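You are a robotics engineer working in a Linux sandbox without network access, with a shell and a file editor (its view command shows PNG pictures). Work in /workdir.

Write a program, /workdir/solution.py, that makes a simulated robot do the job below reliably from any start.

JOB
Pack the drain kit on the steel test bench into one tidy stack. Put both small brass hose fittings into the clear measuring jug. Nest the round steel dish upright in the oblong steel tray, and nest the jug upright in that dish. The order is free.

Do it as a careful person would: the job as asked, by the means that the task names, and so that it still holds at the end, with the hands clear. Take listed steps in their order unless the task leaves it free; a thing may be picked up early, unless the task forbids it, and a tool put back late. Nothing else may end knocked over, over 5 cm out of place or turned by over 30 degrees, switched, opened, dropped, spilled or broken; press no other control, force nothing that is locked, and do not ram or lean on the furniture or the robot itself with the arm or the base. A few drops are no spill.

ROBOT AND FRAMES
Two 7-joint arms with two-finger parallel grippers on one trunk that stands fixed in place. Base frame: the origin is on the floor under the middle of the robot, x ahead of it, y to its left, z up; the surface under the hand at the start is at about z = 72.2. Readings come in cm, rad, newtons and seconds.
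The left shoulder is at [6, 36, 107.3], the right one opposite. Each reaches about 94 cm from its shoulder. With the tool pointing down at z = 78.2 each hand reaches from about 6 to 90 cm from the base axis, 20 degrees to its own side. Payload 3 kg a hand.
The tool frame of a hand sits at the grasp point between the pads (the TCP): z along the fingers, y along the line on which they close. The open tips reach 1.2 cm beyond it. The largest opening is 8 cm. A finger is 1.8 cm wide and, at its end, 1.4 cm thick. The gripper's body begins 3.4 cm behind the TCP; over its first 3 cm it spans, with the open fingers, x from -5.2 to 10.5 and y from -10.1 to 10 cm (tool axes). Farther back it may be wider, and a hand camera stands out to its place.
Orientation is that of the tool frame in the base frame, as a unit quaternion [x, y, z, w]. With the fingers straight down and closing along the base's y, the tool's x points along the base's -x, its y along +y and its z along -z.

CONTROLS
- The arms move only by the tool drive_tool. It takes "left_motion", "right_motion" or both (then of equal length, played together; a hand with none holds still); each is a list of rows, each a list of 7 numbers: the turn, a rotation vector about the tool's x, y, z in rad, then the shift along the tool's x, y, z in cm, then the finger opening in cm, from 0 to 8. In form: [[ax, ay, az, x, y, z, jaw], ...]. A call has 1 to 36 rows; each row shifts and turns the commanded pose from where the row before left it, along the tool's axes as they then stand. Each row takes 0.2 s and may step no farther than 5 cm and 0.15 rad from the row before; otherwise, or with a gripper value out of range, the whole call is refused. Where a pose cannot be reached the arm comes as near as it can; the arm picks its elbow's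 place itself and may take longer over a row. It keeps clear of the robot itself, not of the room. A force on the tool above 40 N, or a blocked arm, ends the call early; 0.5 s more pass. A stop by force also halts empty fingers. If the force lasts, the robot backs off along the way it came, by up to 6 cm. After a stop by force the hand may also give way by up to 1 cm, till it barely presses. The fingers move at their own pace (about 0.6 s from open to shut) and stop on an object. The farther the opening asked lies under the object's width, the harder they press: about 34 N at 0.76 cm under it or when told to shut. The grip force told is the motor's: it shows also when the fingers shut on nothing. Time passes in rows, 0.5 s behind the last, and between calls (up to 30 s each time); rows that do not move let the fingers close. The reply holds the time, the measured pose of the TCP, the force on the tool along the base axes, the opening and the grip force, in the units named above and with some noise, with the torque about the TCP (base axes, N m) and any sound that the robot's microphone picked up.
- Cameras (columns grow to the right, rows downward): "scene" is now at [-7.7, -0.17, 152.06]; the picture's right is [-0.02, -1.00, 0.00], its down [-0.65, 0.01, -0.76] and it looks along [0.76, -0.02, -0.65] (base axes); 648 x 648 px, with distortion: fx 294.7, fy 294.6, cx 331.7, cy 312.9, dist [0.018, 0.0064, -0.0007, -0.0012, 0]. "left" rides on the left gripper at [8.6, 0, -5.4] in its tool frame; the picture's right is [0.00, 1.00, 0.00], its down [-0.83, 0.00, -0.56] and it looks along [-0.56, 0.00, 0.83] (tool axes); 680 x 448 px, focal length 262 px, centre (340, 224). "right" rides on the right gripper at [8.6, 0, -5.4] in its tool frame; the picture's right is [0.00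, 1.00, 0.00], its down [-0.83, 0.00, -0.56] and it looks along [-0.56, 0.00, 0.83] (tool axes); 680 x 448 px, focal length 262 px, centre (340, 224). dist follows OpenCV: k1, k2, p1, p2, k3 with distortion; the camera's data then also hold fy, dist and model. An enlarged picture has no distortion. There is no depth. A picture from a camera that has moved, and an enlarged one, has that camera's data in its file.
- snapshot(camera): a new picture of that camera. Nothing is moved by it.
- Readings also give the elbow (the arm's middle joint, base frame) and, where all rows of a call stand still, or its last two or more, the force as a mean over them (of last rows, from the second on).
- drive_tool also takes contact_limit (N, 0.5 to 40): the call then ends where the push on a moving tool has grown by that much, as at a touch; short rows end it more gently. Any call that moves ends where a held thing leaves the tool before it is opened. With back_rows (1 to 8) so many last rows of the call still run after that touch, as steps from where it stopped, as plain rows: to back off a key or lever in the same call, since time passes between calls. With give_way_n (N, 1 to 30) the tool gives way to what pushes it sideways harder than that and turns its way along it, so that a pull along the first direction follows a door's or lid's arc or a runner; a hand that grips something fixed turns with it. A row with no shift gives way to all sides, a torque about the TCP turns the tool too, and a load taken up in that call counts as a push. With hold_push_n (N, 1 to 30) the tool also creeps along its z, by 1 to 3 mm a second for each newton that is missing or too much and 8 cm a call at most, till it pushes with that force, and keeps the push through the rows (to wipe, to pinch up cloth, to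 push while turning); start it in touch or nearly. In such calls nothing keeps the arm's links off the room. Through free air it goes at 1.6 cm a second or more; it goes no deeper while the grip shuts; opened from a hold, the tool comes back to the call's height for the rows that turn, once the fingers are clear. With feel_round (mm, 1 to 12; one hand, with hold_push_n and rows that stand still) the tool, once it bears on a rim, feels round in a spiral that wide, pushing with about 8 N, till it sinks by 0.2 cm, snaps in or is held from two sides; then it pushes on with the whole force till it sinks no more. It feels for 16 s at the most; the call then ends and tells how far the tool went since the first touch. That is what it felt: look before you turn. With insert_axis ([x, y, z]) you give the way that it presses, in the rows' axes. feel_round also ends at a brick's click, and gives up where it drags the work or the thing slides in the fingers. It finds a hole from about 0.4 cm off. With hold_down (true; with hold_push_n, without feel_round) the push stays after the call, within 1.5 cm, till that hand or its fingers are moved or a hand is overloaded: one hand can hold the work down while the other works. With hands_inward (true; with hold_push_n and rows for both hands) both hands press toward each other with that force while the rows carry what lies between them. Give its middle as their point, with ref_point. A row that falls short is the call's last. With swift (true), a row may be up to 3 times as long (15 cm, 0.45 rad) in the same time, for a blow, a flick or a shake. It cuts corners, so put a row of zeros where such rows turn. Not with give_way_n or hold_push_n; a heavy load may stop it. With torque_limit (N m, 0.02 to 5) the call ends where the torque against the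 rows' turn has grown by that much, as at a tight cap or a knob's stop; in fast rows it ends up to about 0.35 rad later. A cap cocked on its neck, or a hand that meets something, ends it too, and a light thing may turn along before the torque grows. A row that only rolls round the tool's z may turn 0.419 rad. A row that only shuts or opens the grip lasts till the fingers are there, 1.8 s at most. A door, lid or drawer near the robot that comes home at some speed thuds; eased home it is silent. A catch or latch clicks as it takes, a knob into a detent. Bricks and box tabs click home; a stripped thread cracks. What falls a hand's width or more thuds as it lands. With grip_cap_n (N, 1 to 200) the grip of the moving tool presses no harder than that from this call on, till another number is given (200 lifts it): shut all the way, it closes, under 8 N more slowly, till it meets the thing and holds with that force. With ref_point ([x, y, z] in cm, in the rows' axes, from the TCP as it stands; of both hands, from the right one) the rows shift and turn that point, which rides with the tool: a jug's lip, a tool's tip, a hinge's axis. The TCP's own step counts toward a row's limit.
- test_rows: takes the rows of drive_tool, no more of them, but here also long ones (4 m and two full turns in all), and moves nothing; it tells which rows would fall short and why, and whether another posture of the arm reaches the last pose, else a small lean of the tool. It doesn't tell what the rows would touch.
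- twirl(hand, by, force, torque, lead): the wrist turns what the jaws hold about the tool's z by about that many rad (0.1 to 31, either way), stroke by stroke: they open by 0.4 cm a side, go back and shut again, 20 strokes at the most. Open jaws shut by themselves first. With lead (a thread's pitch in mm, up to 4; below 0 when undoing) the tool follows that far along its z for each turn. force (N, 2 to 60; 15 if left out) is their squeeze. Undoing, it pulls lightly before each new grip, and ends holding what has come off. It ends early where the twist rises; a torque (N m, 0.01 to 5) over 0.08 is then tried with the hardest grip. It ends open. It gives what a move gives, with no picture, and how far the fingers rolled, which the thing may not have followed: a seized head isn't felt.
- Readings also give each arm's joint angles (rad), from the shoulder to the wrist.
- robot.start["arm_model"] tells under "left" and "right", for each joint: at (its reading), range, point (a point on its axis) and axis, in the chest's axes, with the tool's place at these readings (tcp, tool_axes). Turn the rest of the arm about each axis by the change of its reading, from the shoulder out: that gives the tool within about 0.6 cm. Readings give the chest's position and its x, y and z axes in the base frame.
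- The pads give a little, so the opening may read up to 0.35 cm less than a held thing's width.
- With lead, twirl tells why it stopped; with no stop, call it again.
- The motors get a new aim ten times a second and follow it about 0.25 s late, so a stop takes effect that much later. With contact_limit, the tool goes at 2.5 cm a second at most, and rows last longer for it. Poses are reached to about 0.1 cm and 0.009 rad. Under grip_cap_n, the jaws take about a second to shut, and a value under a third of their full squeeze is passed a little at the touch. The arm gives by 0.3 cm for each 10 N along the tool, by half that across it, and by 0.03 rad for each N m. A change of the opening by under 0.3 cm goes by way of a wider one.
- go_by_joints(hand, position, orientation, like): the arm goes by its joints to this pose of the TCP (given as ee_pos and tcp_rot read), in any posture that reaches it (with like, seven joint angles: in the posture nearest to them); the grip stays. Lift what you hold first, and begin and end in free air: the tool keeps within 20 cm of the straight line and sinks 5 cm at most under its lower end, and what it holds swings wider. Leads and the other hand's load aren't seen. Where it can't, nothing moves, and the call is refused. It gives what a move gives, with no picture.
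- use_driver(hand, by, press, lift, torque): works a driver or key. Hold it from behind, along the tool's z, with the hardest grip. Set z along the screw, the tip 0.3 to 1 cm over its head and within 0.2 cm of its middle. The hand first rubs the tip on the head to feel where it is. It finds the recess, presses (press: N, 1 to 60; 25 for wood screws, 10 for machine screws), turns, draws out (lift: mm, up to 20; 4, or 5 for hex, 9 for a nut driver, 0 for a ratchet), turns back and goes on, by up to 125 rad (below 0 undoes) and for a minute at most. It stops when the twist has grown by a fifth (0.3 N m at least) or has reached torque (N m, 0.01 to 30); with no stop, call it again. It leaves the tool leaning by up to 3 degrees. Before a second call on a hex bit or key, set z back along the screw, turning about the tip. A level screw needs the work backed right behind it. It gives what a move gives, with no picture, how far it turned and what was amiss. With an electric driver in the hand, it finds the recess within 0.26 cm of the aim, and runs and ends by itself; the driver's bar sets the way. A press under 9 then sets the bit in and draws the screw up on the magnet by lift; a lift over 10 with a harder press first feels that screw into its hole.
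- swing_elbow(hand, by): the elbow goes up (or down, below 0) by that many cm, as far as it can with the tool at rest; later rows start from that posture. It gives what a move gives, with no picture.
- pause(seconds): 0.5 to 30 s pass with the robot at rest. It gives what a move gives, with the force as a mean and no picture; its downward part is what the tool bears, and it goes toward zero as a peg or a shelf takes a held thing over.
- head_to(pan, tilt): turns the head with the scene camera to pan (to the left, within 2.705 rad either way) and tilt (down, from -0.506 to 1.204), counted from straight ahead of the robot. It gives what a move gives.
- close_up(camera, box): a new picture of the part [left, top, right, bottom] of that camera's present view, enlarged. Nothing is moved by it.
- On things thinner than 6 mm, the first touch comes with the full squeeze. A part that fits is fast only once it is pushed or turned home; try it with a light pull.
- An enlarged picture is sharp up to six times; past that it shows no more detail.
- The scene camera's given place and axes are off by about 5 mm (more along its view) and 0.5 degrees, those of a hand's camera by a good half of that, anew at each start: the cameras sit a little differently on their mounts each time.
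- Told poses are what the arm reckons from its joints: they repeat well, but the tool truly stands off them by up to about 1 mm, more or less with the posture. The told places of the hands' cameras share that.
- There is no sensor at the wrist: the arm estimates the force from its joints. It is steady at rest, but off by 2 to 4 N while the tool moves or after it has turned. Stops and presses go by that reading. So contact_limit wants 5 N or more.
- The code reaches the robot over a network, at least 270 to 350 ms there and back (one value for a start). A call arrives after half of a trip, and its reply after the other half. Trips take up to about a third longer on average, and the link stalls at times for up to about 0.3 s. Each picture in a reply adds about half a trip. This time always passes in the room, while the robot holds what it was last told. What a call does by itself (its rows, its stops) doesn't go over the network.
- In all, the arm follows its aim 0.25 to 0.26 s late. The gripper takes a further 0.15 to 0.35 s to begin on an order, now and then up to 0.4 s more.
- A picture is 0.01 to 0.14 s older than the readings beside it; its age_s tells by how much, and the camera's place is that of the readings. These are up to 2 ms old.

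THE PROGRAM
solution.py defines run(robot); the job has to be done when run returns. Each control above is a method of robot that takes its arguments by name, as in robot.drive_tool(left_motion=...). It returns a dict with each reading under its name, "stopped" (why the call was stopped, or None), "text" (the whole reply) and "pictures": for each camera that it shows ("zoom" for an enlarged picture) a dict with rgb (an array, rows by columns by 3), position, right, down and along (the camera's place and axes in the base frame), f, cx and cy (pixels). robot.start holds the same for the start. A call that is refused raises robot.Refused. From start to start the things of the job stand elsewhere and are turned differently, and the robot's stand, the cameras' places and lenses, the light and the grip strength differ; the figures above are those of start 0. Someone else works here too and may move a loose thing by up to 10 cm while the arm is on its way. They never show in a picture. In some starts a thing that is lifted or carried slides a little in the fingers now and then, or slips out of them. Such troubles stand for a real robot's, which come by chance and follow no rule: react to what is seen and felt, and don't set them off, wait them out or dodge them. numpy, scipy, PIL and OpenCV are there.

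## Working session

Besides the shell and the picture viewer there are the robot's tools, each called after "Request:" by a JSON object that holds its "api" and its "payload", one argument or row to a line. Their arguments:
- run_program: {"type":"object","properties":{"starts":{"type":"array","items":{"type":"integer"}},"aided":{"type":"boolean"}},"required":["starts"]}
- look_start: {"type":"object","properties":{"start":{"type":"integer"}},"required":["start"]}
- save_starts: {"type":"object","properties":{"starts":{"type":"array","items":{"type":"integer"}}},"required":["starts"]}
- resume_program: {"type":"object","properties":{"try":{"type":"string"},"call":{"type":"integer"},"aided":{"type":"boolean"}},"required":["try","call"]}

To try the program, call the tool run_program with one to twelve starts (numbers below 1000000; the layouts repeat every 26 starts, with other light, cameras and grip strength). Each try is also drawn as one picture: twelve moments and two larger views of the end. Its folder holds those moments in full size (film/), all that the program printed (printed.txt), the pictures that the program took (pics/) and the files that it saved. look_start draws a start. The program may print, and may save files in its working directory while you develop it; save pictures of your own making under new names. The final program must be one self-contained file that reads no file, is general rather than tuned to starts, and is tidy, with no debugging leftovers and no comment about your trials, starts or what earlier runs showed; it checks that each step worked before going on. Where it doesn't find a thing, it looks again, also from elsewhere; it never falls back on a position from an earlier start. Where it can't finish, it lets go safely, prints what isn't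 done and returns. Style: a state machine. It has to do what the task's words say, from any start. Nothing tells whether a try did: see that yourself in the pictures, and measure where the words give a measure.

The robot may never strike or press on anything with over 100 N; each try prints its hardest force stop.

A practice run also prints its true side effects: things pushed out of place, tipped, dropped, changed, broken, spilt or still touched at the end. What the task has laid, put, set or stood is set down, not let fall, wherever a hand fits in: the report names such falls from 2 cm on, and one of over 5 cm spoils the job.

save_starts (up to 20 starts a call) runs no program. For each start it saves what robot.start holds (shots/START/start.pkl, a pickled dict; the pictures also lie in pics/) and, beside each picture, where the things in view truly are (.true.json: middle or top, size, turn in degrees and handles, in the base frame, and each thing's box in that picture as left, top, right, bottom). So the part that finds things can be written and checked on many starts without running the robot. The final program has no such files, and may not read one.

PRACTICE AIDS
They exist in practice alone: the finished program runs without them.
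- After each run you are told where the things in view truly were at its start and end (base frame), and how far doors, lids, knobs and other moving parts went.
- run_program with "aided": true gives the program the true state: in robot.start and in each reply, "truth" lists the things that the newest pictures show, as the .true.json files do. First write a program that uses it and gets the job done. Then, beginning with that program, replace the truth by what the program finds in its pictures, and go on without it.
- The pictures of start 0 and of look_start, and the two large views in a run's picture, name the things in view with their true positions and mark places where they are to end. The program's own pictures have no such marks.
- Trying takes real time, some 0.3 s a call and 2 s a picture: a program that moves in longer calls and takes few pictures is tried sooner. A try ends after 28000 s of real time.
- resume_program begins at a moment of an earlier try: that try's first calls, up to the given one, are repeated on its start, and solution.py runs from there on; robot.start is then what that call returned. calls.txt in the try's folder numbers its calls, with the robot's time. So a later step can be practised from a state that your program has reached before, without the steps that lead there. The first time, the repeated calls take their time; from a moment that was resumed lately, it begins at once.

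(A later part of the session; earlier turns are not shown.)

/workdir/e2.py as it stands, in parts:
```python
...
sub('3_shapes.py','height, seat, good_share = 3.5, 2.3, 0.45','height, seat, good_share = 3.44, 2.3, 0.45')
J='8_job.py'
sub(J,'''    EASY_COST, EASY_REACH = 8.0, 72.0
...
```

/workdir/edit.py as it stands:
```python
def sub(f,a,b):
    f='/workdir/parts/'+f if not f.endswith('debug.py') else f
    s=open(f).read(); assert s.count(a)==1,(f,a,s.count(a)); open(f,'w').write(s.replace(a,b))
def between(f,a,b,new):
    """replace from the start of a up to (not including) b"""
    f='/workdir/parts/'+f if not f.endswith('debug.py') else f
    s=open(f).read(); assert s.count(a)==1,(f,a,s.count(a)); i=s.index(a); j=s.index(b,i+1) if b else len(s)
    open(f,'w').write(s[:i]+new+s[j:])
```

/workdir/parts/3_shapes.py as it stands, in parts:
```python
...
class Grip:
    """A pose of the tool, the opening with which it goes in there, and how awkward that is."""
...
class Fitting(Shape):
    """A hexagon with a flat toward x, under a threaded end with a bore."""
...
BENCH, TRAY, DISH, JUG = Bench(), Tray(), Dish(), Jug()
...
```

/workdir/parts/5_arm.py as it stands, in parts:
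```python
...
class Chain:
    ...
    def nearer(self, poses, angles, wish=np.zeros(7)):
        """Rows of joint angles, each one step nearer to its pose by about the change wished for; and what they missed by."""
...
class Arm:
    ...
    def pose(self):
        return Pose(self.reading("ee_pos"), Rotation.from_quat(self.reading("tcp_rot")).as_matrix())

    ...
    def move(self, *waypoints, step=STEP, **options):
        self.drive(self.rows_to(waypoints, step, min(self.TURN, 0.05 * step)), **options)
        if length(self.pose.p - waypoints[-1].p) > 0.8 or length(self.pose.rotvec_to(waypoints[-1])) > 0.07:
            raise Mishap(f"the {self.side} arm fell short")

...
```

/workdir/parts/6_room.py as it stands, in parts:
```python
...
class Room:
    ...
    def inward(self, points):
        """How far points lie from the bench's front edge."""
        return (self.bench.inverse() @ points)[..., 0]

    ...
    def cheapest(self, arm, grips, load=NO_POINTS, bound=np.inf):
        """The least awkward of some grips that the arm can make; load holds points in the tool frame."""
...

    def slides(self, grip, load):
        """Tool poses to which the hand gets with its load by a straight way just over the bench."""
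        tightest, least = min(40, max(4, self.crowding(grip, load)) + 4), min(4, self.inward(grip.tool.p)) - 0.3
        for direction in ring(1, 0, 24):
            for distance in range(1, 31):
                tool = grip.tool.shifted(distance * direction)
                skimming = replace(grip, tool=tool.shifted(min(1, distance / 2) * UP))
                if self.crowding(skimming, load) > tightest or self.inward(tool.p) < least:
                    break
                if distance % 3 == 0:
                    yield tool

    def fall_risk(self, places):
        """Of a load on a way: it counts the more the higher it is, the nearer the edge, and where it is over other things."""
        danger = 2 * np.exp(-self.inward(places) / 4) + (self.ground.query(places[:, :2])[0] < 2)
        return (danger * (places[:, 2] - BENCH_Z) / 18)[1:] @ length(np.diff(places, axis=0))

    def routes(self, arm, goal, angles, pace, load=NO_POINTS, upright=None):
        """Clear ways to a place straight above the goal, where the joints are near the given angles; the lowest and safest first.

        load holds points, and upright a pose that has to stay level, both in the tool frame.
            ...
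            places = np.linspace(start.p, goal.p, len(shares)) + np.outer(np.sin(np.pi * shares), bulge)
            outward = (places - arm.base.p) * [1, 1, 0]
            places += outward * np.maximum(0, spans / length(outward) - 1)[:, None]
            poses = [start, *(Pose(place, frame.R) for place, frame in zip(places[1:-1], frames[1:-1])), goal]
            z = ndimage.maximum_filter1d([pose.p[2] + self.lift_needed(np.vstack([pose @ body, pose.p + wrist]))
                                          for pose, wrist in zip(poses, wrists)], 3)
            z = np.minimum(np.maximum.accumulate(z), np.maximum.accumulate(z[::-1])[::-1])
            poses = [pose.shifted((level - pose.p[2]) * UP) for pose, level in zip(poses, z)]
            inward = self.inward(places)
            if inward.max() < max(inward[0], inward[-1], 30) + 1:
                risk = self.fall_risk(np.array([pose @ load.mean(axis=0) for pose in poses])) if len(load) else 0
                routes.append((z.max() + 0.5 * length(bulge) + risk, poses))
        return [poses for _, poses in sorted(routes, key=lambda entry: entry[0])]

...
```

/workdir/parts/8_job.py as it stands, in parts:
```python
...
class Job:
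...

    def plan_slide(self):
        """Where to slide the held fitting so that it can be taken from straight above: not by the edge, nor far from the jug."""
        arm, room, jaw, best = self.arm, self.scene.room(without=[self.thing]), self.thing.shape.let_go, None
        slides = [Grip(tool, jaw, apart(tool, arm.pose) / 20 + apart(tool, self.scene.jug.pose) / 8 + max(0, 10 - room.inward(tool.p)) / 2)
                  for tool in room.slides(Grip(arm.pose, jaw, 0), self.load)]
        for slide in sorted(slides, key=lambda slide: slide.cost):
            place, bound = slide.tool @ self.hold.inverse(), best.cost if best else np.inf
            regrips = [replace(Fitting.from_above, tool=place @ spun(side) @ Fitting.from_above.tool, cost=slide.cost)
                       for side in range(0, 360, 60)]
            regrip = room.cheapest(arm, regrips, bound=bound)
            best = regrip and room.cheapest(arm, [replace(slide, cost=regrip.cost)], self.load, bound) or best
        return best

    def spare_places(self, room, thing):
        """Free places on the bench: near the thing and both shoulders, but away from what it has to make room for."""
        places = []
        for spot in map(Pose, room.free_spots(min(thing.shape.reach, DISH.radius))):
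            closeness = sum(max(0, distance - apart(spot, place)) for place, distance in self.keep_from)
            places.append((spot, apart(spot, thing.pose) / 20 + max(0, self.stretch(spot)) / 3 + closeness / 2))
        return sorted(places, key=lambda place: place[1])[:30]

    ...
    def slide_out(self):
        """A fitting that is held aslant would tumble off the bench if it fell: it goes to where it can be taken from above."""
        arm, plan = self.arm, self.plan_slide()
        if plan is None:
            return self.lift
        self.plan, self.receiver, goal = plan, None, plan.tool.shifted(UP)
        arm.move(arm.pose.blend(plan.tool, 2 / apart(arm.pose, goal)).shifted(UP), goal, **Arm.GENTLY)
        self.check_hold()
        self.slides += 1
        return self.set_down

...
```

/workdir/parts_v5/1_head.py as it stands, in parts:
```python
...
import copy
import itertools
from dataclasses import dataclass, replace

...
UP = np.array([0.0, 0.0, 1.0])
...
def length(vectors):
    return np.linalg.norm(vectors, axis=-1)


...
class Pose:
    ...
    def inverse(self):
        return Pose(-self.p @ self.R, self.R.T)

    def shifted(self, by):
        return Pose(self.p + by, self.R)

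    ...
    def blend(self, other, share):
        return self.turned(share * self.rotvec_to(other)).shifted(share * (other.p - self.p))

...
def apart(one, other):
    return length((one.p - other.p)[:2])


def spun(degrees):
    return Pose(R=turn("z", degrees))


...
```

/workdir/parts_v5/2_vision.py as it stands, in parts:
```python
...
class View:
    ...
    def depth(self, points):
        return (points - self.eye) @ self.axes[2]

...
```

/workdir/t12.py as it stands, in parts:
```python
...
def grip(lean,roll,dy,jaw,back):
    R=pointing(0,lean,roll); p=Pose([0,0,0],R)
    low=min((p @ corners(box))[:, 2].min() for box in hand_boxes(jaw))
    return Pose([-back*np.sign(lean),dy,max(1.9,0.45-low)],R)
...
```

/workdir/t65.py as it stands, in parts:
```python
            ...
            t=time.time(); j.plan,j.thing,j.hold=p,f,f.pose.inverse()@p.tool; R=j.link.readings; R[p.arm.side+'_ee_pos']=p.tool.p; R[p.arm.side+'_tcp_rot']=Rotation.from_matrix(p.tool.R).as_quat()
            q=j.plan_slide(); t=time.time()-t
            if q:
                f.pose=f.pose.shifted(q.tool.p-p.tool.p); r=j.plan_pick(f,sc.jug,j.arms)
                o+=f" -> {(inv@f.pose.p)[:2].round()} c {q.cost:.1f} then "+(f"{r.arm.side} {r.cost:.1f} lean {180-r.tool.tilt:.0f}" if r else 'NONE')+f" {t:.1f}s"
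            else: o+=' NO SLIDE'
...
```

```bash
cd /workdir && python - <<'E'
from edit import *
sub('1_head.py','import itertools\n','import heapq\nimport itertools\n')
between('6_room.py','    def slides(self','    def fall_risk','''    def slides(self, grip, load):
        """The ways along which the hand gets with its load just over the bench, each with a cost; the easiest first."""
        tightest, least = min(40, max(6, self.crowding(grip, load)) + 4), min(4, self.inward(grip.tool.p)) - 0.3
        queue, seen = [(0.0, (0, 0), [])], set()
        while queue and len(seen) < 700:
            cost, cell, way = heapq.heappop(queue)
            if cell in seen:
                continue
            seen.add(cell)
            if way:
                tool = grip.tool.shifted(self.bench.R @ [1.4 * cell[0], 1.4 * cell[1], min(1.0, 0.5 * len(way))])
                crowding, inward = self.crowding(replace(grip, tool=tool), load), self.inward(tool.p)
                if crowding > tightest or inward < least:
                    continue
                cost += 0.01 * crowding + 0.1 * np.exp(-inward / 4)
                yield cost, [*way[1:], tool]
            for step in itertools.product((-1, 0, 1), repeat=2):
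                heapq.heappush(queue, (cost + 0.05 * length(step), (cell[0] + step[0], cell[1] + step[1]), [*way, tool if way else None]))

''')
E
python - <<'E'
from edit import *
between('6_room.py','    def slides(self','    def fall_risk','''    def slides(self, grip, load):
        """The ways along which the hand gets with its load just over the bench, each with a cost; the easiest first."""
        tightest, least = min(40, max(6, self.crowding(grip, load)) + 4), min(4, self.inward(grip.tool.p)) - 0.3
        queue, seen = [(0.0, (0, 0), [grip.tool])], {(0, 0)}
        while queue and len(seen) < 800:
            cost, (x, y), way = heapq.heappop(queue)
            yield cost, way
            for cell in set(itertools.product((x - 1, x, x + 1), (y - 1, y, y + 1))) - seen:
                seen.add(cell)
                tool = grip.tool.shifted(self.bench.R @ [1.4 * cell[0], 1.4 * cell[1], min(1.0, 0.5 * len(way))])
                crowding, inward = self.crowding(replace(grip, tool=tool), load), self.inward(tool.p)
                if crowding < tightest and inward > least:
                    toll = 0.04 + 0.01 * crowding + 0.1 * np.exp(-inward / 4)
                    heapq.heappush(queue, (cost + toll * apart(tool, way[-1]), cell, [*way, tool]))

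''')
between('8_job.py','    def plan_slide(self','    def spare_places','''    def plan_slide(self):
        """A way to slide the held fitting to where it can be taken from straight above, and the grip at its end.

        That place should be neither by the bench's edge nor far from the jug.
        """
        arm, jaw, above = self.arm, self.thing.shape.let_go, Fitting.from_above
        room, best, best_way = self.scene.room(without=[self.thing]), None, None
        slides = [(cost + apart(way[-1], self.scene.jug.pose) / 6 + max(0, 10 - room.inward(way[-1].p)) / 2, way)
                  for cost, way in room.slides(Grip(arm.pose, jaw, 0), self.load) if len(way) > 2 and len(way) % 2]
        for cost, way in sorted(slides, key=lambda slide: slide[0]):
            end, bound = way[-1].shifted(-UP), best.cost if best else 3 * self.EASY_COST
            regrips = [Grip(end @ self.hold.inverse() @ spun(side) @ above.tool, above.jaw, cost) for side in range(0, 360, 60)]
            regrip = room.cheapest(arm, regrips, bound=bound)
            plan = regrip and room.cheapest(arm, [Grip(end, jaw, regrip.cost)], self.load, bound)
            if plan:
                best, best_way = plan, way
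        return best_way, best

''')
sub('8_job.py','''        arm, plan = self.arm, self.plan_slide()
''','''        way, plan = self.plan_slide()
''')
sub('8_job.py','''        self.plan, self.receiver, goal = plan, None, plan.tool.shifted(UP)
        arm.move(arm.pose.blend(plan.tool, 2 / apart(arm.pose, goal)).shifted(UP), goal, **Arm.GENTLY)
''','''        self.plan, self.receiver = plan, None
        self.arm.move(*way[1:], **Arm.GENTLY)
''')
s=open('t65.py').read()
s=s.replace("q=j.plan_slide();","w,q=j.plan_slide();").replace("c {q.cost:.1f} then","c {q.cost:.1f} n {len(w)} then")
open('t65.py','w').write(s)
E
./build.sh; python t65.py
```

```text
1864 solution.py
0 N [  8. -13.] right cost 8.0 lean 61 freed 8.0 -> [ 6. -7.] c 9.6 n 5 then right 0.1 lean 0 0.4s
1 none
2 N [ 10. -23.] right cost 13.5 lean 51 freed 13.5 -> [ 10. -41.] c 11.2 n 15 then right 0.2 lean 0 3.7s
3 N [16. -3.] right cost 12.2 lean 37 freed 4.8 -> [23. 40.] c 11.5 n 45 then left 0.0 lean 0 14.6s
4 none
5 N [ 12. -12.] right cost 15.3 lean 61 freed 10.0 -> [  6. -11.] c 17.7 n 5 then left 3.8 lean 20 16.0s
6 N [21. -1.] right cost 12.6 lean 37 freed 5.0 NO SLIDE
7 N [5. 4.] right cost 3.1 lean 20 -> [5. 2.] c 5.4 n 3 then right 0.1 lean 0 0.3s
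10 N [  3. -23.] right cost 2.9 lean 10 -> [ 4. -0.] c 8.2 n 17 then right 0.0 lean 0 1.2s
14 N [24. 10.] right cost 3.3 lean 20 -> [21. 10.] c 6.3 n 3 then right 2.9 lean 20 5.8s
16 N [  8. -24.] right cost 7.5 lean 37 -> [ 5. -1.] c 8.6 n 17 then right 1.1 lean 0 1.3s
16 U [ 7. 35.] left cost 7.7 lean 10 -> [15. 74.] c 12.8 n 29 then left 0.7 lean 0 5.0s
20 N [18.  7.] right cost 3.3 lean 20 -> [7. 3.] c 5.3 n 9 then right 0.1 lean 0 3.7s
23 N [  9. -25.] right cost 12.6 lean 61 freed 12.5 -> [  7. -39.] c 12.9 n 11 then right 0.9 lean 0 7.6s
24 N [  3. -22.] right cost 2.7 lean 10 -> [  3. -33.] c 9.8 n 9 then right 0.0 lean 0 2.1s
```

```bash
cd /workdir && python - <<'E'
from edit import *
sub('6_room.py','''        """How far points lie from the bench's front edge."""
        return (self.bench.inverse() @ points)[..., 0]''','''        """How far points lie from the bench's front edge, or from its end if that is nearer."""
        x, y, _ = (self.bench.inverse() @ points).T
        return np.minimum(x, BENCH.half_width - abs(y))''')
sub('6_room.py','''            inward = self.inward(places)
            if inward.max() < max(inward[0], inward[-1], 30) + 1:''','''            depth = (self.bench.inverse() @ places)[:, 0]
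            if depth.max() < max(depth[0], depth[-1], 30) + 1:''')
E
./build.sh
```

```text
1865 solution.py
```

Request:
{"api": "resume_program", "payload": {
  "try": "035_start50",
  "call": 0,
  "aided": true
}}

```text
refused: call: 1 to 302 in that try
```

Request:
{"api": "run_program", "payload": {
  "starts": [52,54,55,56,57,59,62,66,68,72,75,76],
  "aided": true
}}

```text
start 52: the program ran to its end; ended at 325 s after 138 calls; force stops 0; side effects: none; picture: runs/039_start52/film.png
truly, at the start (base frame, cm): brass hose nipple middle [58.5, -46.9, 73.9], turned -159.0 degrees; jug top [57.0, -8.8, 72.6], turned -86.0 degrees; brass hose union middle [60.6, 14.2, 73.7], turned 102.0 degrees; steel parts dish middle [80.8, 35.2, 74.3], turned 6.0 degrees; drip tray top [83.9, 17.3, 72.6], turned 89.0 degrees; measuring jug middle [57.1, -10.3, 79.4], turned -86.0 degrees; parts dish top [80.8, 35.2, 73.6], turned 6.0 degrees; drive isolator middle [103.6, -11.1, 120.9], turned to 0.0 degrees (shut 0.0, open 90.0)
truly, at the end (base frame, cm): brass hose nipple middle [85.0, 19.1, 78.1], turned 106.0 degrees; jug top [83.7, 17.5, 76.3], turned 57.0 degrees; brass hose union middle [82.3, 16.4, 77.8], turned -140.0 degrees; steel parts dish middle [83.9, 17.4, 76.6], turned 1.0 degrees; drip tray top [83.9, 17.3, 72.6], turned 89.0 degrees; measuring jug middle [84.4, 18.7, 83.2], turned 57.0 degrees; parts dish top [83.9, 17.4, 75.9], turned 1.0 degrees
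truly, parts that move: drive isolator turns from 0 (shut) to 90 (open) degrees: 0 at the start, 0 to 0 on the way, 0 at the end; motor shaft turns from 0 (shut) to 360 (open) degrees: 0 at the start, 0 to 0 on the way, 0 at the end
The drain kit is packed.

start 54: the program ran to its end; ended at 321 s after 130 calls; force stops 0; side effects: none; picture: runs/039_start54/film.png
truly, at the start (base frame, cm): brass hose nipple middle [66.0, -37.1, 73.9], turned -134.0 degrees; jug top [67.2, -7.2, 72.6], turned 177.0 degrees; brass hose union middle [62.7, 14.7, 73.7], turned 87.0 degrees; steel parts dish middle [66.9, 31.7, 74.3], turned -16.0 degrees; drip tray top [91.5, 21.9, 72.6], turned 175.0 degrees; measuring jug middle [65.7, -7.1, 79.4], turned 177.0 degrees; parts dish top [66.9, 31.7, 73.6], turned -16.0 degrees; motor shaft middle [67.8, -39.4, 83.5], turned to 0.0 degrees (shut 0.0, open 360.0)
truly, at the end (base frame, cm): brass hose nipple middle [90.1, 21.8, 78.0], turned 159.0 degrees; jug top [91.8, 20.9, 76.3], turned 92.0 degrees; brass hose union middle [94.4, 21.7, 77.8], turned 77.0 degrees; steel parts dish middle [91.6, 21.9, 76.6], turned 159.0 degrees; drip tray top [91.6, 21.9, 72.6], turned 175.0 degrees; measuring jug middle [91.7, 22.4, 83.2], turned 92.0 degrees; parts dish top [91.6, 21.9, 75.9], turned 159.0 degrees
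truly, parts that move: motor shaft turns from 0 (shut) to 360 (open) degrees: 0 at the start, 0 to 0 on the way, 0 at the end; drive isolator turns from 0 (shut) to 90 (open) degrees: 0 at the start, 0 to 0 on the way, 0 at the end
The drain kit is packed.

start 55: the program ran to its end; ended at 638 s after 226 calls; force stops 0; side effects: none; picture: runs/039_start55/film.png
truly, at the start (base frame, cm): brass hose nipple middle [42.2, -37.0, 73.9], turned 112.0 degrees; jug top [33.7, -11.1, 72.6], turned -120.0 degrees; brass hose union middle [33.8, 7.3, 73.7], turned -125.0 degrees; steel parts dish middle [36.9, 34.5, 74.3], turned 110.0 degrees; drip tray top [58.7, 34.8, 72.6], turned 85.0 degrees; measuring jug middle [33.0, -12.4, 79.4], turned -120.0 degrees; parts dish top [36.9, 34.5, 73.6], turned 110.0 degrees; drive isolator middle [78.6, -11.1, 120.9], turned to 0.0 degrees (shut 0.0, open 90.0); black spray gun middle [55.3, -6.8, 73.8], turned -80.0 degrees; black filter housing middle [72.0, -1.5, 76.6], turned -90.0 degrees; run key of the drive middle [77.5, -58.4, 118.9], slid to -0.0 (shut 0.0, open 0.4); steel drip tray middle [58.7, 34.8, 73.9], turned 85.0 degrees; speed dial of the drive middle [77.5, -59.6, 113.9], turned to 0.0 degrees (shut 0.0, open 240.0)
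truly, at the end (base frame, cm): brass hose nipple middle [58.2, 32.0, 77.8], turned -11.0 degrees; jug top [58.9, 34.9, 76.3], turned 75.0 degrees; brass hose union middle [58.4, 36.6, 78.0], turned -17.0 degrees; steel parts dish middle [58.7, 34.8, 76.6], turned 99.0 degrees; drip tray top [58.7, 34.9, 72.6], turned 85.0 degrees; measuring jug middle [59.2, 36.3, 83.1], turned 75.0 degrees; parts dish top [58.7, 34.8, 75.9], turned 99.0 degrees; motor shaft middle [37.8, -59.4, 83.5], turned to 0.0 degrees (shut 0.0, open 360.0)
truly, parts that move: drive isolator turns from 0 (shut) to 90 (open) degrees: 0 at the start, 0 to 0 on the way, 0 at the end; run key of the drive slides from 0 (shut) to 4 (open) mm: -0 at the start, -0 to -0 on the way, -0 at the end; speed dial of the drive turns from 0 (shut) to 240 (open) degrees: 0 at the start, 0 to 0 on the way, 0 at the end; motor shaft turns from 0 (shut) to 360 (open) degrees: 0 at the start, 0 to 0 on the way, 0 at the end; stop key of the drive slides from 0 (shut) to 4 (open) mm: -0 at the start, -0 to -0 on the way, -0 at the end
carry: the left arm stopped: stopped in row 7 (left hand): the held thing left the tool; the commanded pose is
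grasp: the fingers did not close on the fitting
carry: the right arm stopped: stopped in row 8 (right hand): the held thing left the tool; the commanded pose 
The drain kit is packed.

start 56: the program ran to its end; ended at 446 s after 185 calls; force stops 0; side effects: none; picture: runs/039_start56/film.png
truly, at the start (base frame, cm): brass hose nipple middle [71.0, -39.3, 73.9], turned -87.0 degrees; jug top [62.3, -27.2, 72.6], turned 86.0 degrees; brass hose union middle [62.0, -4.8, 73.7], turned -90.0 degrees; steel parts dish middle [86.8, 26.9, 74.3], turned -5.0 degrees; drip tray top [90.4, 3.3, 72.6], turned 52.0 degrees; measuring jug middle [62.4, -25.7, 79.4], turned 86.0 degrees; parts dish top [86.8, 26.9, 73.6], turned -5.0 degrees; motor shaft middle [67.8, -54.4, 83.5], turned to 0.0 degrees (shut 0.0, open 360.0)
truly, at the end (base frame, cm): brass hose nipple middle [91.9, 2.5, 78.2], turned 76.0 degrees; jug top [90.1, 3.5, 76.3], turned 22.0 degrees; brass hose union middle [88.7, 3.9, 77.8], turned 101.0 degrees; steel parts dish middle [90.4, 3.4, 76.6], turned -27.0 degrees; measuring jug middle [91.5, 4.0, 83.1], turned 22.0 degrees; parts dish top [90.4, 3.4, 75.9], turned -27.0 degrees
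truly, parts that move: motor shaft turns from 0 (shut) to 360 (open) degrees: 0 at the start, 0 to 0 on the way, 0 at the end; drive isolator turns from 0 (shut) to 90 (open) degrees: 0 at the start, 0 to 0 on the way, 0 at the end
The drain kit is packed.

start 57: the program ran to its end; ended at 440 s after 186 calls; force stops 0; side effects: none; picture: runs/039_start57/film.png
truly, at the start (base frame, cm): brass hose nipple middle [57.5, -26.4, 73.9], turned 133.0 degrees; jug top [57.0, -4.3, 72.6], turned -90.0 degrees; brass hose union middle [50.6, 14.9, 73.7], turned 129.0 degrees; steel parts dish middle [81.3, 39.2, 74.3], turned -55.0 degrees; drip tray top [65.5, 14.0, 72.6], turned 73.0 degrees; measuring jug middle [57.0, -5.8, 79.4], turned -90.0 degrees; parts dish top [81.3, 39.2, 73.6], turned -55.0 degrees; motor shaft middle [57.8, -39.4, 83.5], turned to 0.0 degrees (shut 0.0, open 360.0); drive isolator middle [98.6, 8.9, 120.9], turned to 0.0 degrees (shut 0.0, open 90.0)
truly, at the end (base frame, cm): brass hose nipple middle [63.2, 13.0, 77.8], turned 140.0 degrees; jug top [65.7, 14.1, 76.3], turned 76.0 degrees; brass hose union middle [66.5, 15.1, 77.8], turned 174.0 degrees; steel parts dish middle [65.5, 14.0, 76.6], turned -43.0 degrees; drip tray top [65.5, 14.0, 72.6], turned 73.0 degrees; measuring jug middle [65.9, 15.6, 83.2], turned 76.0 degrees; parts dish top [65.6, 14.0, 75.9], turned -43.0 degrees
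truly, parts that move: motor shaft turns from 0 (shut) to 360 (open) degrees: 0 at the start, 0 to 0 on the way, 0 at the end; drive isolator turns from 0 (shut) to 90 (open) degrees: 0 at the start, 0 to 0 on the way, 0 at the end
The drain kit is packed.

start 59: the program ran to its end; ended at 300 s after 132 calls; force stops 0; side effects: none; picture: runs/039_start59/film.png
truly, at the start (base frame, cm): brass hose nipple middle [56.3, -24.6, 73.9], turned 149.0 degrees; jug top [58.5, -12.7, 72.6], turned 88.0 degrees; brass hose union middle [59.6, 5.0, 73.7], turned 29.0 degrees; steel parts dish middle [75.2, 33.2, 74.3], turned -30.0 degrees; drip tray top [78.4, 5.0, 72.6], turned 103.0 degrees; measuring jug middle [58.6, -11.3, 79.4], turned 88.0 degrees; parts dish top [75.2, 33.2, 73.6], turned -30.0 degrees; motor shaft middle [62.8, -54.4, 83.5], turned to 0.0 degrees (shut 0.0, open 360.0)
truly, at the end (base frame, cm): brass hose nipple middle [80.5, 4.0, 77.9], turned 65.0 degrees; jug top [78.0, 5.0, 76.3], turned 12.0 degrees; brass hose union middle [76.4, 4.5, 77.8], turned -47.0 degrees; steel parts dish middle [78.3, 5.1, 76.6], turned 26.0 degrees; drip tray top [78.4, 5.0, 72.6], turned 103.0 degrees; measuring jug middle [79.5, 5.2, 83.1], turned 12.0 degrees; parts dish top [78.3, 5.1, 75.9], turned 26.0 degrees
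truly, parts that move: motor shaft turns from 0 (shut) to 360 (open) degrees: 0 at the start, 0 to 0 on the way, 0 at the end; drive isolator turns from 0 (shut) to 90 (open) degrees: 0 at the start, 0 to 0 on the way, 0 at the end
The drain kit is packed.

start 62: the program ran to its end; ended at 282 s after 120 calls; force stops 0; side effects: none; picture: runs/039_start62/film.png
truly, at the start (base frame, cm): brass hose nipple middle [53.5, -46.8, 73.9], turned 111.0 degrees; jug top [60.2, -10.8, 72.6], turned 93.0 degrees; brass hose union middle [62.6, 8.8, 73.7], turned 167.0 degrees; steel parts dish middle [64.7, 42.2, 74.3], turned -37.0 degrees; drip tray top [83.1, 14.1, 72.6], turned -67.0 degrees; measuring jug middle [60.1, -9.4, 79.4], turned 93.0 degrees; parts dish top [64.7, 42.2, 73.6], turned -37.0 degrees; motor shaft middle [62.8, -49.4, 83.5], turned to 0.0 degrees (shut 0.0, open 360.0); black spray gun middle [80.3, -17.1, 73.8], turned -80.0 degrees
truly, at the end (base frame, cm): brass hose nipple middle [84.3, 14.8, 78.0], turned 159.0 degrees; jug top [83.1, 13.9, 76.3], turned 67.0 degrees; brass hose union middle [82.1, 11.8, 77.7], turned 125.0 degrees; steel parts dish middle [83.1, 14.1, 76.6], turned -168.0 degrees; drip tray top [83.1, 14.1, 72.6], turned -67.0 degrees; measuring jug middle [83.7, 15.2, 83.1], turned 67.0 degrees; parts dish top [83.1, 14.1, 75.9], turned -168.0 degrees
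truly, parts that move: motor shaft turns from 0 (shut) to 360 (open) degrees: 0 at the start, 0 to 0 on the way, 0 at the end; drive isolator turns from 0 (shut) to 90 (open) degrees: 0 at the start, 0 to 0 on the way, 0 at the end
The drain kit is packed.

start 66: the program ran to its end; ended at 363 s after 147 calls; force stops 0; side effects: spray gun was pushed out of place; picture: runs/039_start66/film.png
truly, at the start (base frame, cm): brass hose nipple middle [79.5, -19.3, 73.9], turned 83.0 degrees; jug top [63.3, -11.0, 72.6], turned -63.0 degrees; brass hose union middle [69.7, 25.0, 73.7], turned 42.0 degrees; steel parts dish middle [66.9, 39.4, 74.3], turned 10.0 degrees; drip tray top [87.5, 24.6, 72.6], turned -71.0 degrees; measuring jug middle [64.0, -12.3, 79.4], turned -63.0 degrees; parts dish top [66.9, 39.4, 73.6], turned 10.0 degrees
truly, at the end (base frame, cm): brass hose nipple middle [88.0, 21.5, 78.2], turned -110.0 degrees; jug top [87.7, 24.4, 76.3], turned -86.0 degrees; brass hose union middle [87.9, 25.9, 77.8], turned 19.0 degrees; steel parts dish middle [87.6, 24.6, 76.6], turned -113.0 degrees; drip tray top [87.5, 24.5, 72.6], turned -71.0 degrees; measuring jug middle [87.8, 22.9, 83.2], turned -86.0 degrees; parts dish top [87.6, 24.6, 75.9], turned -113.0 degrees
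truly, parts that move: motor shaft turns from 0 (shut) to 360 (open) degrees: 0 at the start, 0 to 0 on the way, 0 at the end; drive isolator turns from 0 (shut) to 90 (open) degrees: 0 at the start, 0 to 0 on the way, 0 at the end
slide_out: the right arm fell short
The drain kit is packed.

start 68: the program ran to its end; ended at 572 s after 238 calls; force stops 0; side effects: none; picture: runs/039_start68/film.png
truly, at the start (base frame, cm): brass hose nipple middle [75.2, 7.9, 73.9], turned -75.0 degrees; jug top [46.4, 36.5, 72.6], turned -45.0 degrees; brass hose union middle [33.0, 48.3, 73.7], turned -112.0 degrees; steel parts dish middle [25.1, 75.2, 74.3], turned -77.0 degrees; drip tray top [41.4, 62.8, 72.6], turned 151.0 degrees; measuring jug middle [47.4, 35.5, 79.4], turned -45.0 degrees; parts dish top [25.1, 75.2, 73.6], turned -77.0 degrees; steel drip tray middle [41.4, 62.8, 73.9], turned 151.0 degrees
truly, at the end (base frame, cm): brass hose nipple middle [38.8, 64.2, 77.8], turned -3.0 degrees; jug top [41.1, 62.4, 76.3], turned -46.0 degrees; brass hose union middle [43.7, 62.1, 77.8], turned -1.0 degrees; steel parts dish middle [41.4, 62.8, 76.6], turned -157.0 degrees; drip tray top [41.4, 62.8, 72.6], turned 151.0 degrees; measuring jug middle [42.2, 61.4, 83.2], turned -46.0 degrees; parts dish top [41.4, 62.8, 75.9], turned -157.0 degrees; steel drip tray middle [41.4, 62.8, 73.9], turned 151.0 degrees
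truly, parts that move: motor shaft turns from 0 (shut) to 360 (open) degrees: 0 at the start, 0 to 0 on the way, 0 at the end
lift: the left arm stopped: stopped in row 7 (left hand): the held thing left the tool; the commanded pose is 
survey: go_by_joints was refused: it found no way there; nothing moved
carry: the left arm stopped: stopped in row 7 (left hand): the held thing left the tool; the commanded pose is
lift: the fitting is not in the fingers
recover: the left arm stopped: stopped in row 1 (left hand): the held thing left the tool; the commanded pose 
survey: go_by_joints was refused: it found no way there; nothing moved
The drain kit is packed.

start 72: the program ran to its end; ended at 329 s after 136 calls; force stops 0; side effects: none; picture: runs/039_start72/film.png
truly, at the start (base frame, cm): brass hose nipple middle [74.1, -26.7, 73.9], turned -35.0 degrees; jug top [63.3, -13.5, 72.6], turned 18.0 degrees; brass hose union middle [67.0, 14.0, 73.7], turned 64.0 degrees; steel parts dish middle [86.3, 31.6, 74.3], turned 19.0 degrees; drip tray top [85.0, 12.5, 72.6], turned 81.0 degrees; measuring jug middle [64.7, -13.1, 79.4], turned 18.0 degrees; parts dish top [86.3, 31.6, 73.6], turned 19.0 degrees
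truly, at the end (base frame, cm): brass hose nipple middle [87.2, 14.4, 77.9], turned 140.0 degrees; jug top [85.2, 12.5, 76.3], turned 109.0 degrees; brass hose union middle [83.7, 11.9, 77.8], turned 81.0 degrees; steel parts dish middle [85.1, 12.5, 76.6], turned 9.0 degrees; drip tray top [85.0, 12.5, 72.6], turned 81.0 degrees; measuring jug middle [84.6, 13.8, 83.2], turned 109.0 degrees; parts dish top [85.1, 12.5, 75.9], turned 9.0 degrees
truly, parts that move: motor shaft turns from 0 (shut) to 360 (open) degrees: 0 at the start, 0 to 0 on the way, 0 at the end; drive isolator turns from 0 (shut) to 90 (open) degrees: 0 at the start, 0 to 0 on the way, 0 at the end
The drain kit is packed.

start 75: the program ran to its end; ended at 289 s after 121 calls; force stops 0; side effects: none; picture: runs/039_start75/film.png
truly, at the start (base frame, cm): brass hose nipple middle [45.2, -49.4, 73.9], turned -143.0 degrees; jug top [46.4, -15.3, 72.6], turned 106.0 degrees; brass hose union middle [47.9, 7.1, 73.7], turned 108.0 degrees; steel parts dish middle [54.3, 38.2, 74.3], turned 49.0 degrees; drip tray top [71.4, 14.7, 72.6], turned -123.0 degrees; measuring jug middle [46.0, -13.9, 79.4], turned 106.0 degrees; parts dish top [54.3, 38.2, 73.6], turned 49.0 degrees; drive isolator middle [88.6, -1.1, 120.9], turned to 0.0 degrees (shut 0.0, open 90.0); motor shaft middle [47.8, -49.4, 83.5], turned to 0.0 degrees (shut 0.0, open 360.0); black spray gun middle [65.3, -17.3, 73.8], turned -80.0 degrees
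truly, at the end (base frame, cm): brass hose nipple middle [70.8, 17.2, 77.8], turned -136.0 degrees; jug top [71.7, 14.6, 76.3], turned 123.0 degrees; brass hose union middle [71.7, 12.7, 77.8], turned 94.0 degrees; steel parts dish middle [71.5, 14.7, 76.6], turned -129.0 degrees; drip tray top [71.4, 14.7, 72.6], turned -123.0 degrees; measuring jug middle [70.8, 15.8, 83.2], turned 123.0 degrees; parts dish top [71.5, 14.7, 75.9], turned -129.0 degrees; motor shaft middle [47.8, -49.4, 83.5], turned to 0.0 degrees (shut 0.0, open 360.0)
truly, parts that move: drive isolator turns from 0 (shut) to 90 (open) degrees: 0 at the start, 0 to 0 on the way, 0 at the end; motor shaft turns from 0 (shut) to 360 (open) degrees: 0 at the start, 0 to 0 on the way, 0 at the end
The drain kit is packed.

start 76: the program ran to its end; ended at 343 s after 153 calls; force stops 0; side effects: none; picture: runs/039_start76/film.png
truly, at the start (base frame, cm): brass hose nipple middle [59.3, -50.8, 73.9], turned -23.0 degrees; jug top [61.0, -29.4, 72.6], turned 95.0 degrees; brass hose union middle [72.8, 4.3, 73.7], turned 87.0 degrees; steel parts dish middle [76.4, 37.4, 74.3], turned -79.0 degrees; drip tray top [90.4, 5.1, 72.6], turned -107.0 degrees; measuring jug middle [60.9, -28.0, 79.4], turned 95.0 degrees; parts dish top [76.4, 37.4, 73.6], turned -79.0 degrees
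truly, at the end (base frame, cm): brass hose nipple middle [90.6, 8.4, 78.0], turned -75.0 degrees; jug top [90.0, 5.3, 76.3], turned 169.0 degrees; brass hose union middle [90.7, 4.2, 77.8], turned -3.0 degrees; steel parts dish middle [90.4, 5.1, 76.6], turned -94.0 degrees; drip tray top [90.4, 5.1, 72.6], turned -107.0 degrees; measuring jug middle [88.4, 5.7, 83.1], turned 169.0 degrees; parts dish top [90.4, 5.0, 75.9], turned -94.0 degrees
truly, parts that move: motor shaft turns from 0 (shut) to 360 (open) degrees: 0 at the start, 0 to 0 on the way, 0 at the end; drive isolator turns from 0 (shut) to 90 (open) degrees: 0 at the start, 0 to 0 on the way, 0 at the end
The drain kit is packed.
```

```bash
cd /workdir; ls; ls runs | tail -15; wc -l parts/*; cat runs/039_start66/dbg.txt | cut -c1-220 | head -150
```

```text
__pycache__
b0.pkl
b1.pkl
bench.pkl
brass.pkl
build.sh
debug.py
dev.py
diag.py
e1.py
e2.py
e3.py
e4.py
edit.py
exp2.py
exp3.py
exp4.py
exp5.py
exp6.py
exp7.py
held.pkl
heldposes.pkl
jugs.pkl
lib0.py
mont.py
ov.py
parts
parts_v1
parts_v2
parts_v3
parts_v4
parts_v5
perch.pkl
perchcal.pkl
pics
room1.py
room2.py
runs
shape1.py
shots
sol_keep.py
solution.py
start0
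t1.py
t10.py
t11.py
t12.py
t13.py
t14.py
t15.py
t16.py
t17.py
t18.py
t2.py
t20.py
t21.py
t22.py
t23.py
t24.py
t25.py
t26.py
t27.py
t28.py
t29.py
t3.py
t30.py
t31.py
t32.py
t33.py
t34.py
t35.py
t36.py
t37.py
t38.py
t39.py
t4.py
t40.py
t41.py
t42.py
t43.py
t44.py
t45.py
t46.py
t47.py
t48.py
t49.py
t5.py
t50.py
t51.py
t52.py
t53.py
t54.py
t55.py
t56.py
t57.py
t58.py
t59.py
t6.py
t60.py
t61.py
t62.py
t63.py
t64.py
t65.py
t7.py
t8.py
t9.py
tab.py
v
038_start25
038_start3
038_start6
039_start52
039_start54
039_start55
039_start56
039_start57
039_start59
039_start62
039_start66
039_start68
039_start72
039_start75
039_start76
  134 parts/1_head.py
  101 parts/2_vision.py
  238 parts/3_shapes.py
  180 parts/4_find.py
  202 parts/5_arm.py
  174 parts/6_room.py
  236 parts/7_scene.py
  497 parts/8_job.py
 1762 total
#0 t0 first_look [array([ 0.36, -0.  , -0.29]), array([-0.02, -0.01,  0.04])]
   #0 bench sh 0.38 seen 1.95 [ 55.92 -27.67  72.2 ] y-0 t0.0
#0 t0 survey 
   #6 bench sh 0.52 seen 1.46 [ 55.98 -29.3   72.2 ] y-0 t0.0
   #7 confirm dish True sh 0.76 seen 1.00 [67.07 39.39 72.2 ] y0 t0.0 err [ 0.17 -0.01  0.  ] truetilt 0
   #8 confirm tray True sh 0.72 seen 1.00 [88.13 24.74 72.2 ] y109 t0.0 err [0.63 0.14 0.  ] truetilt 0 dyaw 179.8
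   #9 confirm jug True sh 0.55 seen 1.00 [ 63.28 -10.75  72.2 ] y-64 t0.0 err [-0.02  0.25  0.  ] truetilt 0 dyaw -0.7
   fittings [(array([70.06, 24.84]), 'union err [ 0.36 -0.16] dyaw -12 tilt 0'), (array([ 79.58, -19.44]), 'nipple err [ 0.08 -0.14] dyaw 7 tilt 0')] doubtful 1 clutter 673
#9 t13 choose 
the left hand takes the fitting to the jug
#9 t13 approach left cost 0.8 [70.06 24.84 74.  ] lean 0 yaw -90 jaw 5.2 j5 0.0
   #15 fitting U sh 0.56 seen 1.00 [69.6  24.91] union err [-0.1  -0.09] dyaw 0 tilt 0
#15 t34 close_in gap 5.2 F [ 0.1 -1.3 -0.6] at [70.06 24.76 87.93]
   #18 fitting U sh 0.57 seen 1.00 [69.62 24.99] union err [-0.08 -0.01] dyaw 0 tilt 0
#18 t42 grasp left cost 0.9 [69.62 24.99 74.  ] lean 0 yaw -78 jaw 5.2 j5 0.0
#20 t50 lift gap 3.33 F [-0.7  0.4  0.3] at [69.59 25.02 73.94]
#21 t51 carry left cost 0.0 [62.93 -9.19 84.3 ] lean 0 yaw -77 jaw 4.2 j5 0.0
   #24 confirm jug True sh 0.56 seen 0.84 [ 63.2  -11.07  72.2 ] y-60 t0.0 err [-0.1  -0.07  0.  ] truetilt 0 dyaw 3.0
#24 t58 drop_in left cost 0.1 [62.86 -9.51 84.3 ] lean 0 yaw -77 jaw 4.2 j5 0.0
   #28 in jug 1 area 10.3 mid [-1.4   0.22] true [array([-1.46,  0.27]), array([15.28,  9.88])]
#28 t67 choose gap 4.25 F [-0.1  0.4 -0.8] at [62.91 -9.6  98.26]
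the right hand takes the fitting to the jug
#28 t67 approach right cost 5.1 [ 79.58 -19.44  74.  ] lean 0 yaw 150 jaw 5.2 j5 -0.0
   #31 elbow left [-0.079, -0.913, -0.19, 2.693, -0.166, 1.358, -0.215]
   #33 elbow left [-0.304, -0.986, -0.098, 2.74, -0.08, 1.382, -0.346]
   #38 fitting N sh 0.44 seen 1.00 [ 79.36 -19.55] nipple err [-0.14 -0.25] dyaw 0 tilt 0
#38 t89 close_in gap 5.2 F [0.7 1.1 0.5] at [ 79.59 -19.43  87.97]
   #41 fitting N sh 0.48 seen 1.00 [ 79.33 -19.49] nipple err [-0.17 -0.19] dyaw 1 tilt 0
#41 t97 grasp right cost 4.8 [ 79.33 -19.49  74.09] lean 10 yaw 143 jaw 5.2 j5 0.1
#43 t104 slide_out gap 2.98 F [-1.9  1.  -1.6] at [ 79.39 -19.47  74.02]
   #44 MOVED black spray gun [85.3, -1.5, 73.8] -> [90.1, 3.4, 73.8] tilt 0
   #44 drive_tool: right hand out of reach, approached as far as the arm can row 21 (row 21: the arm is stretched; short by 0.8 cm and 0.0 rad)
   #45 MOVED measuring jug [64.0, -12.3, 79.4] -> [60.9, -11.6, 79.4] tilt 0
slide_out: the right arm fell short
#45 t119 recover gap 2.98 F [ 2.8 -0.2 -3.1] at [72.15 -2.62 75.13]
#46 t120 carry right cost 2.0 [61.99  8.17 74.02] lean 10 yaw -37 jaw 4.2 j5 -0.2
   #48 MOVED brass hose nipple [72.2, -2.6, 75.1] -> [65.3, 4.4, 85.8] tilt 0
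   #49 MOVED brass hose nipple [65.3, 4.4, 85.8] -> [61.8, 8.3, 77.0] tilt 0
#49 t133 set_down right cost 0.4 [61.99  8.17 74.02] lean 10 yaw -37 jaw 4.2 j5 -0.2
   #50 MOVED brass hose nipple [61.8, 8.3, 77.0] -> [61.8, 8.3, 75.0] tilt 1
   touch True [-1.4, -1.4, -1.1, -0.5, 1.1]
#55 t144 release gap 2.98 F [ 0.4 -1.6  1.3] at [61.95  8.17 74.47]
   #59 fitting N sh 0.48 seen 1.00 [62.1   8.15] nipple err [ 0.3  -0.15] dyaw -1 tilt 0
#59 t149 survey gap 4.17 F [ 0.6  0.  -1.2] at [60.03  9.61 88.28]
   #62 elbow right [0.323, -0.595, -0.175, 2.763, -0.087, 0.946, 0.534]
   #64 elbow right [-0.26, -0.641, -0.127, 2.67, -0.042, 1.094, -0.185]
   #66 elbow right [-0.517, -0.726, -0.26, 2.627, -0.159, 1.222, -0.597]
   #68 elbow right [-0.738, -0.892, -0.265, 2.672, -0.215, 1.351, -0.857]
   #72 bench sh 0.62 seen 1.05 [ 56.15 -29.22  72.2 ] y-0 t0.0
   #73 confirm dish True sh 0.71 seen 1.00 [67.03 39.35 72.2 ] y0 t0.0 err [ 0.13 -0.05  0.  ] truetilt 0
   #74 confirm tray True sh 0.76 seen 1.00 [87.9  24.61 72.2 ] y109 t0.0 err [0.4  0.01 0.  ] truetilt 0 dyaw 179.7
   #75 confirm jug True sh 0.42 seen 0.84 [ 59.62 -10.19  72.2 ] y-55 t0.0 err [0.02 0.21 0.  ] truetilt 0 dyaw 1.8
   fittings [(array([61.87,  8.26]), 'nipple err [ 0.07 -0.04] dyaw 6 tilt 0')] doubtful 1 clutter 552
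#75 t173 choose gap 4.17 F [ 3.1 -1.3 -1.1] at [ 68.04 -19.48 110.18]
the left hand takes the fitting to the jug
#75 t173 approach left cost 1.1 [61.87  8.26 74.  ] lean 0 yaw -90 jaw 5.2 j5 0.0
   #81 fitting N sh 0.54 seen 1.00 [61.67  8.08] nipple err [-0.13 -0.22] dyaw -0 tilt 0
#81 t195 close_in gap 5.25 F [ 0.1  0.1 -0.4] at [61.87  8.28 88.05]
   #84 fitting N sh 0.52 seen 1.00 [61.69  8.11] nipple err [-0.11 -0.19] dyaw -1 tilt 0
#84 t204 grasp left cost 1.1 [61.69  8.11 74.  ] lean 0 yaw -96 jaw 5.2 j5 0.0
#86 t211 lift gap 2.98 F [-0.1 -0.6  0.6] at [61.71  8.1  73.94]
#87 t213 carry left cost 1.1 [ 60.27 -11.66  84.3 ] lean 0 yaw -66 jaw 4.2 j5 0.0
   #90 confirm jug True sh 0.41 seen 0.87 [ 59.73 -10.83  72.2 ] y-52 t0.0 err [ 0.13 -0.43  0.  ] truetilt 0 dyaw 5.0
#90 t220 drop_in left cost 1.3 [ 60.37 -12.29  84.3 ] lean 0 yaw -66 jaw 4.2 j5 0.0
   #94 in jug 2 area 18.0 mid [0.22 0.11] true [array([-1.47,  0.39]), array([ 3.  , -0.06])]
#94 t230 choose gap 4.17 F [0.4 0.9 1.3] at [ 60.33 -12.31  98.2 ]
the left hand takes the dish to the tray
#94 t230 approach left cost 0.3 [73.7  37.58 75.3 ] lean 13 yaw 75 jaw 3.0 j5 -0.1
   #97 confirm dish True sh 0.75 seen 1.00 [66.81 39.52 72.2 ] y0 t0.0 err [-0.09  0.12  0.  ] truetilt 0
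#97 t242 close_in gap 2.98 F [-4.9 -2.   3. ] at [76.7  36.71 89.37]
   #99 confirm dish True sh 0.67 seen 0.92 [66.78 39.53 72.2 ] y1 t0.0 err [-0.12  0.13  0.  ] truetilt 0
#99 t250 grasp left cost 0.4 [73.46 37.79 75.3 ] lean 13 yaw 75 jaw 3.0 j5 -0.1
#101 t257 lift gap 0.58 F [-1.3 -2.2  3.6] at [73.42 37.69 75.43]
   #103 in hand dish sh 0.71 seen 0.71 [67.17 39.69 75.36] y-1 t6.4 err [-0.16  0.07 -0.05] truetilt 7 gap 0.44
#103 t259 carry left cost 0.3 [82.77 19.81 77.6 ] lean 19 yaw -45 jaw 1.6 j5 -0.3
   #107 in hand dish sh 0.80 seen 0.70 [87.62 24.6  77.58] y-120 t0.4 err [ 0.03 -0.09 -0.12] truetilt 1 gap 0.44
   #108 confirm tray True sh 0.81 seen 0.42 [87.52 24.52 72.2 ] y109 t0.0 err [ 0.02 -0.08  0.  ] truetilt 0 dyaw -179.8
#108 t272 perch left cost 0.4 [82.55 19.74 77.64] lean 20 yaw -45 jaw 1.6 j5 -0.3
   #110 perch sh 0.81/0.73 seen 0.39 rel [0.04 0.07 6.51] tilt 0.4 true [0.  0.  6.4] tilt 1 cam [ 4.17 11.73 12.64] trayh -0.18
#112 t281 release gap 0.44 F [ 0.7  0.9 -2.6] at [82.62 19.82 77.52]
   #115 confirm dish True sh 0.89 seen 1.00 [87.65 24.48 74.48] y-121 t0.6 err [ 0.03 -0.13 -0.02] truetilt 0
#115 t286 choose gap 1.63 F [-0.2  0.2 -1.1] at [79.12 16.45 90.65]
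the left hand takes the jug to the dish
#115 t286 approach left cost 0.3 [ 55.32 -14.27  84.45] lean 4 yaw -52 jaw 3.0 j5 -0.1
   #118 confirm jug True sh 0.66 seen 1.00 [ 59.61 -10.56  72.2 ] y-54 t0.0 err [ 0.01 -0.16  0.  ] truetilt 0 dyaw 2.6
   #119 in jug 2 area 18.8 mid [0.74 0.24] true [array([-1.49,  0.33]), array([3.  , 0.07])]
#119 t296 close_in gap 3.04 F [ 0.8  0.8 -0.6] at [ 54.59 -14.93  98.51]
   #121 confirm jug True sh 0.63 seen 0.85 [ 59.49 -10.48  72.2 ] y-52 t0.0 err [-0.11 -0.08  0.  ] truetilt 0 dyaw 4.7
#121 t306 grasp left cost 0.9 [ 54.94 -13.74  84.45] lean 4 yaw -54 jaw 3.0 j5 -0.1
#123 t312 lift gap 0.44 F [0.6 1.3 0.6] at [ 54.92 -13.65  84.44]
   #125 in hand jug sh 0.74 seen 0.52 [ 59.2  -10.53  76.23] y-50 t1.0 err [-0.2  -0.03  0.13] truetilt 1 dyaw 6.2 gap 0.44
#125 t314 carry left cost 0.0 [82.15 23.91 87.96] lean 5 yaw -84 jaw 2.2 j5 -0.0
   #129 in hand jug sh 0.67 seen 0.53 [87.56 24.38 80.84] y-79 t0.3 err [-0.24 -0.02 -0.06] truetilt 0 dyaw 6.9 gap 0.44
   #130 confirm dish True sh 0.77 seen 1.00 [87.5  24.4  74.46] y-122 t0.2 err [-0.11 -0.2  -0.04] truetilt 0
#130 t326 set_down left cost 0.0 [82.02 23.8  88.07] lean 5 yaw -84 jaw 2.2 j5 -0.0
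   touch True [-3.3, -2.8, -4.0, -4.5, -4.3, -4.4, -3.4, -3.9, -2.6, -0.8]
#141 t350 release gap 0.44 F [ 0.4 -0.1 -0.5] at [82.01 23.82 88.1 ]
   #144 confirm dish True sh 0.71 seen 1.00 [87.54 24.39 74.41] y109 t0.2 err [-0.06 -0.21 -0.09] truetilt 1
   #145 confirm jug True sh 0.65 seen 1.00 [87.56 24.27 75.85] y-84 t0.2 err [-0.14 -0.13 -0.05] truetilt 1 dyaw 2.4
#145 t354 choose gap 2.24 F [ 0.8 -0.6 -1.7] at [ 80.89  23.61 101.92]
#145 t354 wind_up 
The drain kit is packed.
```

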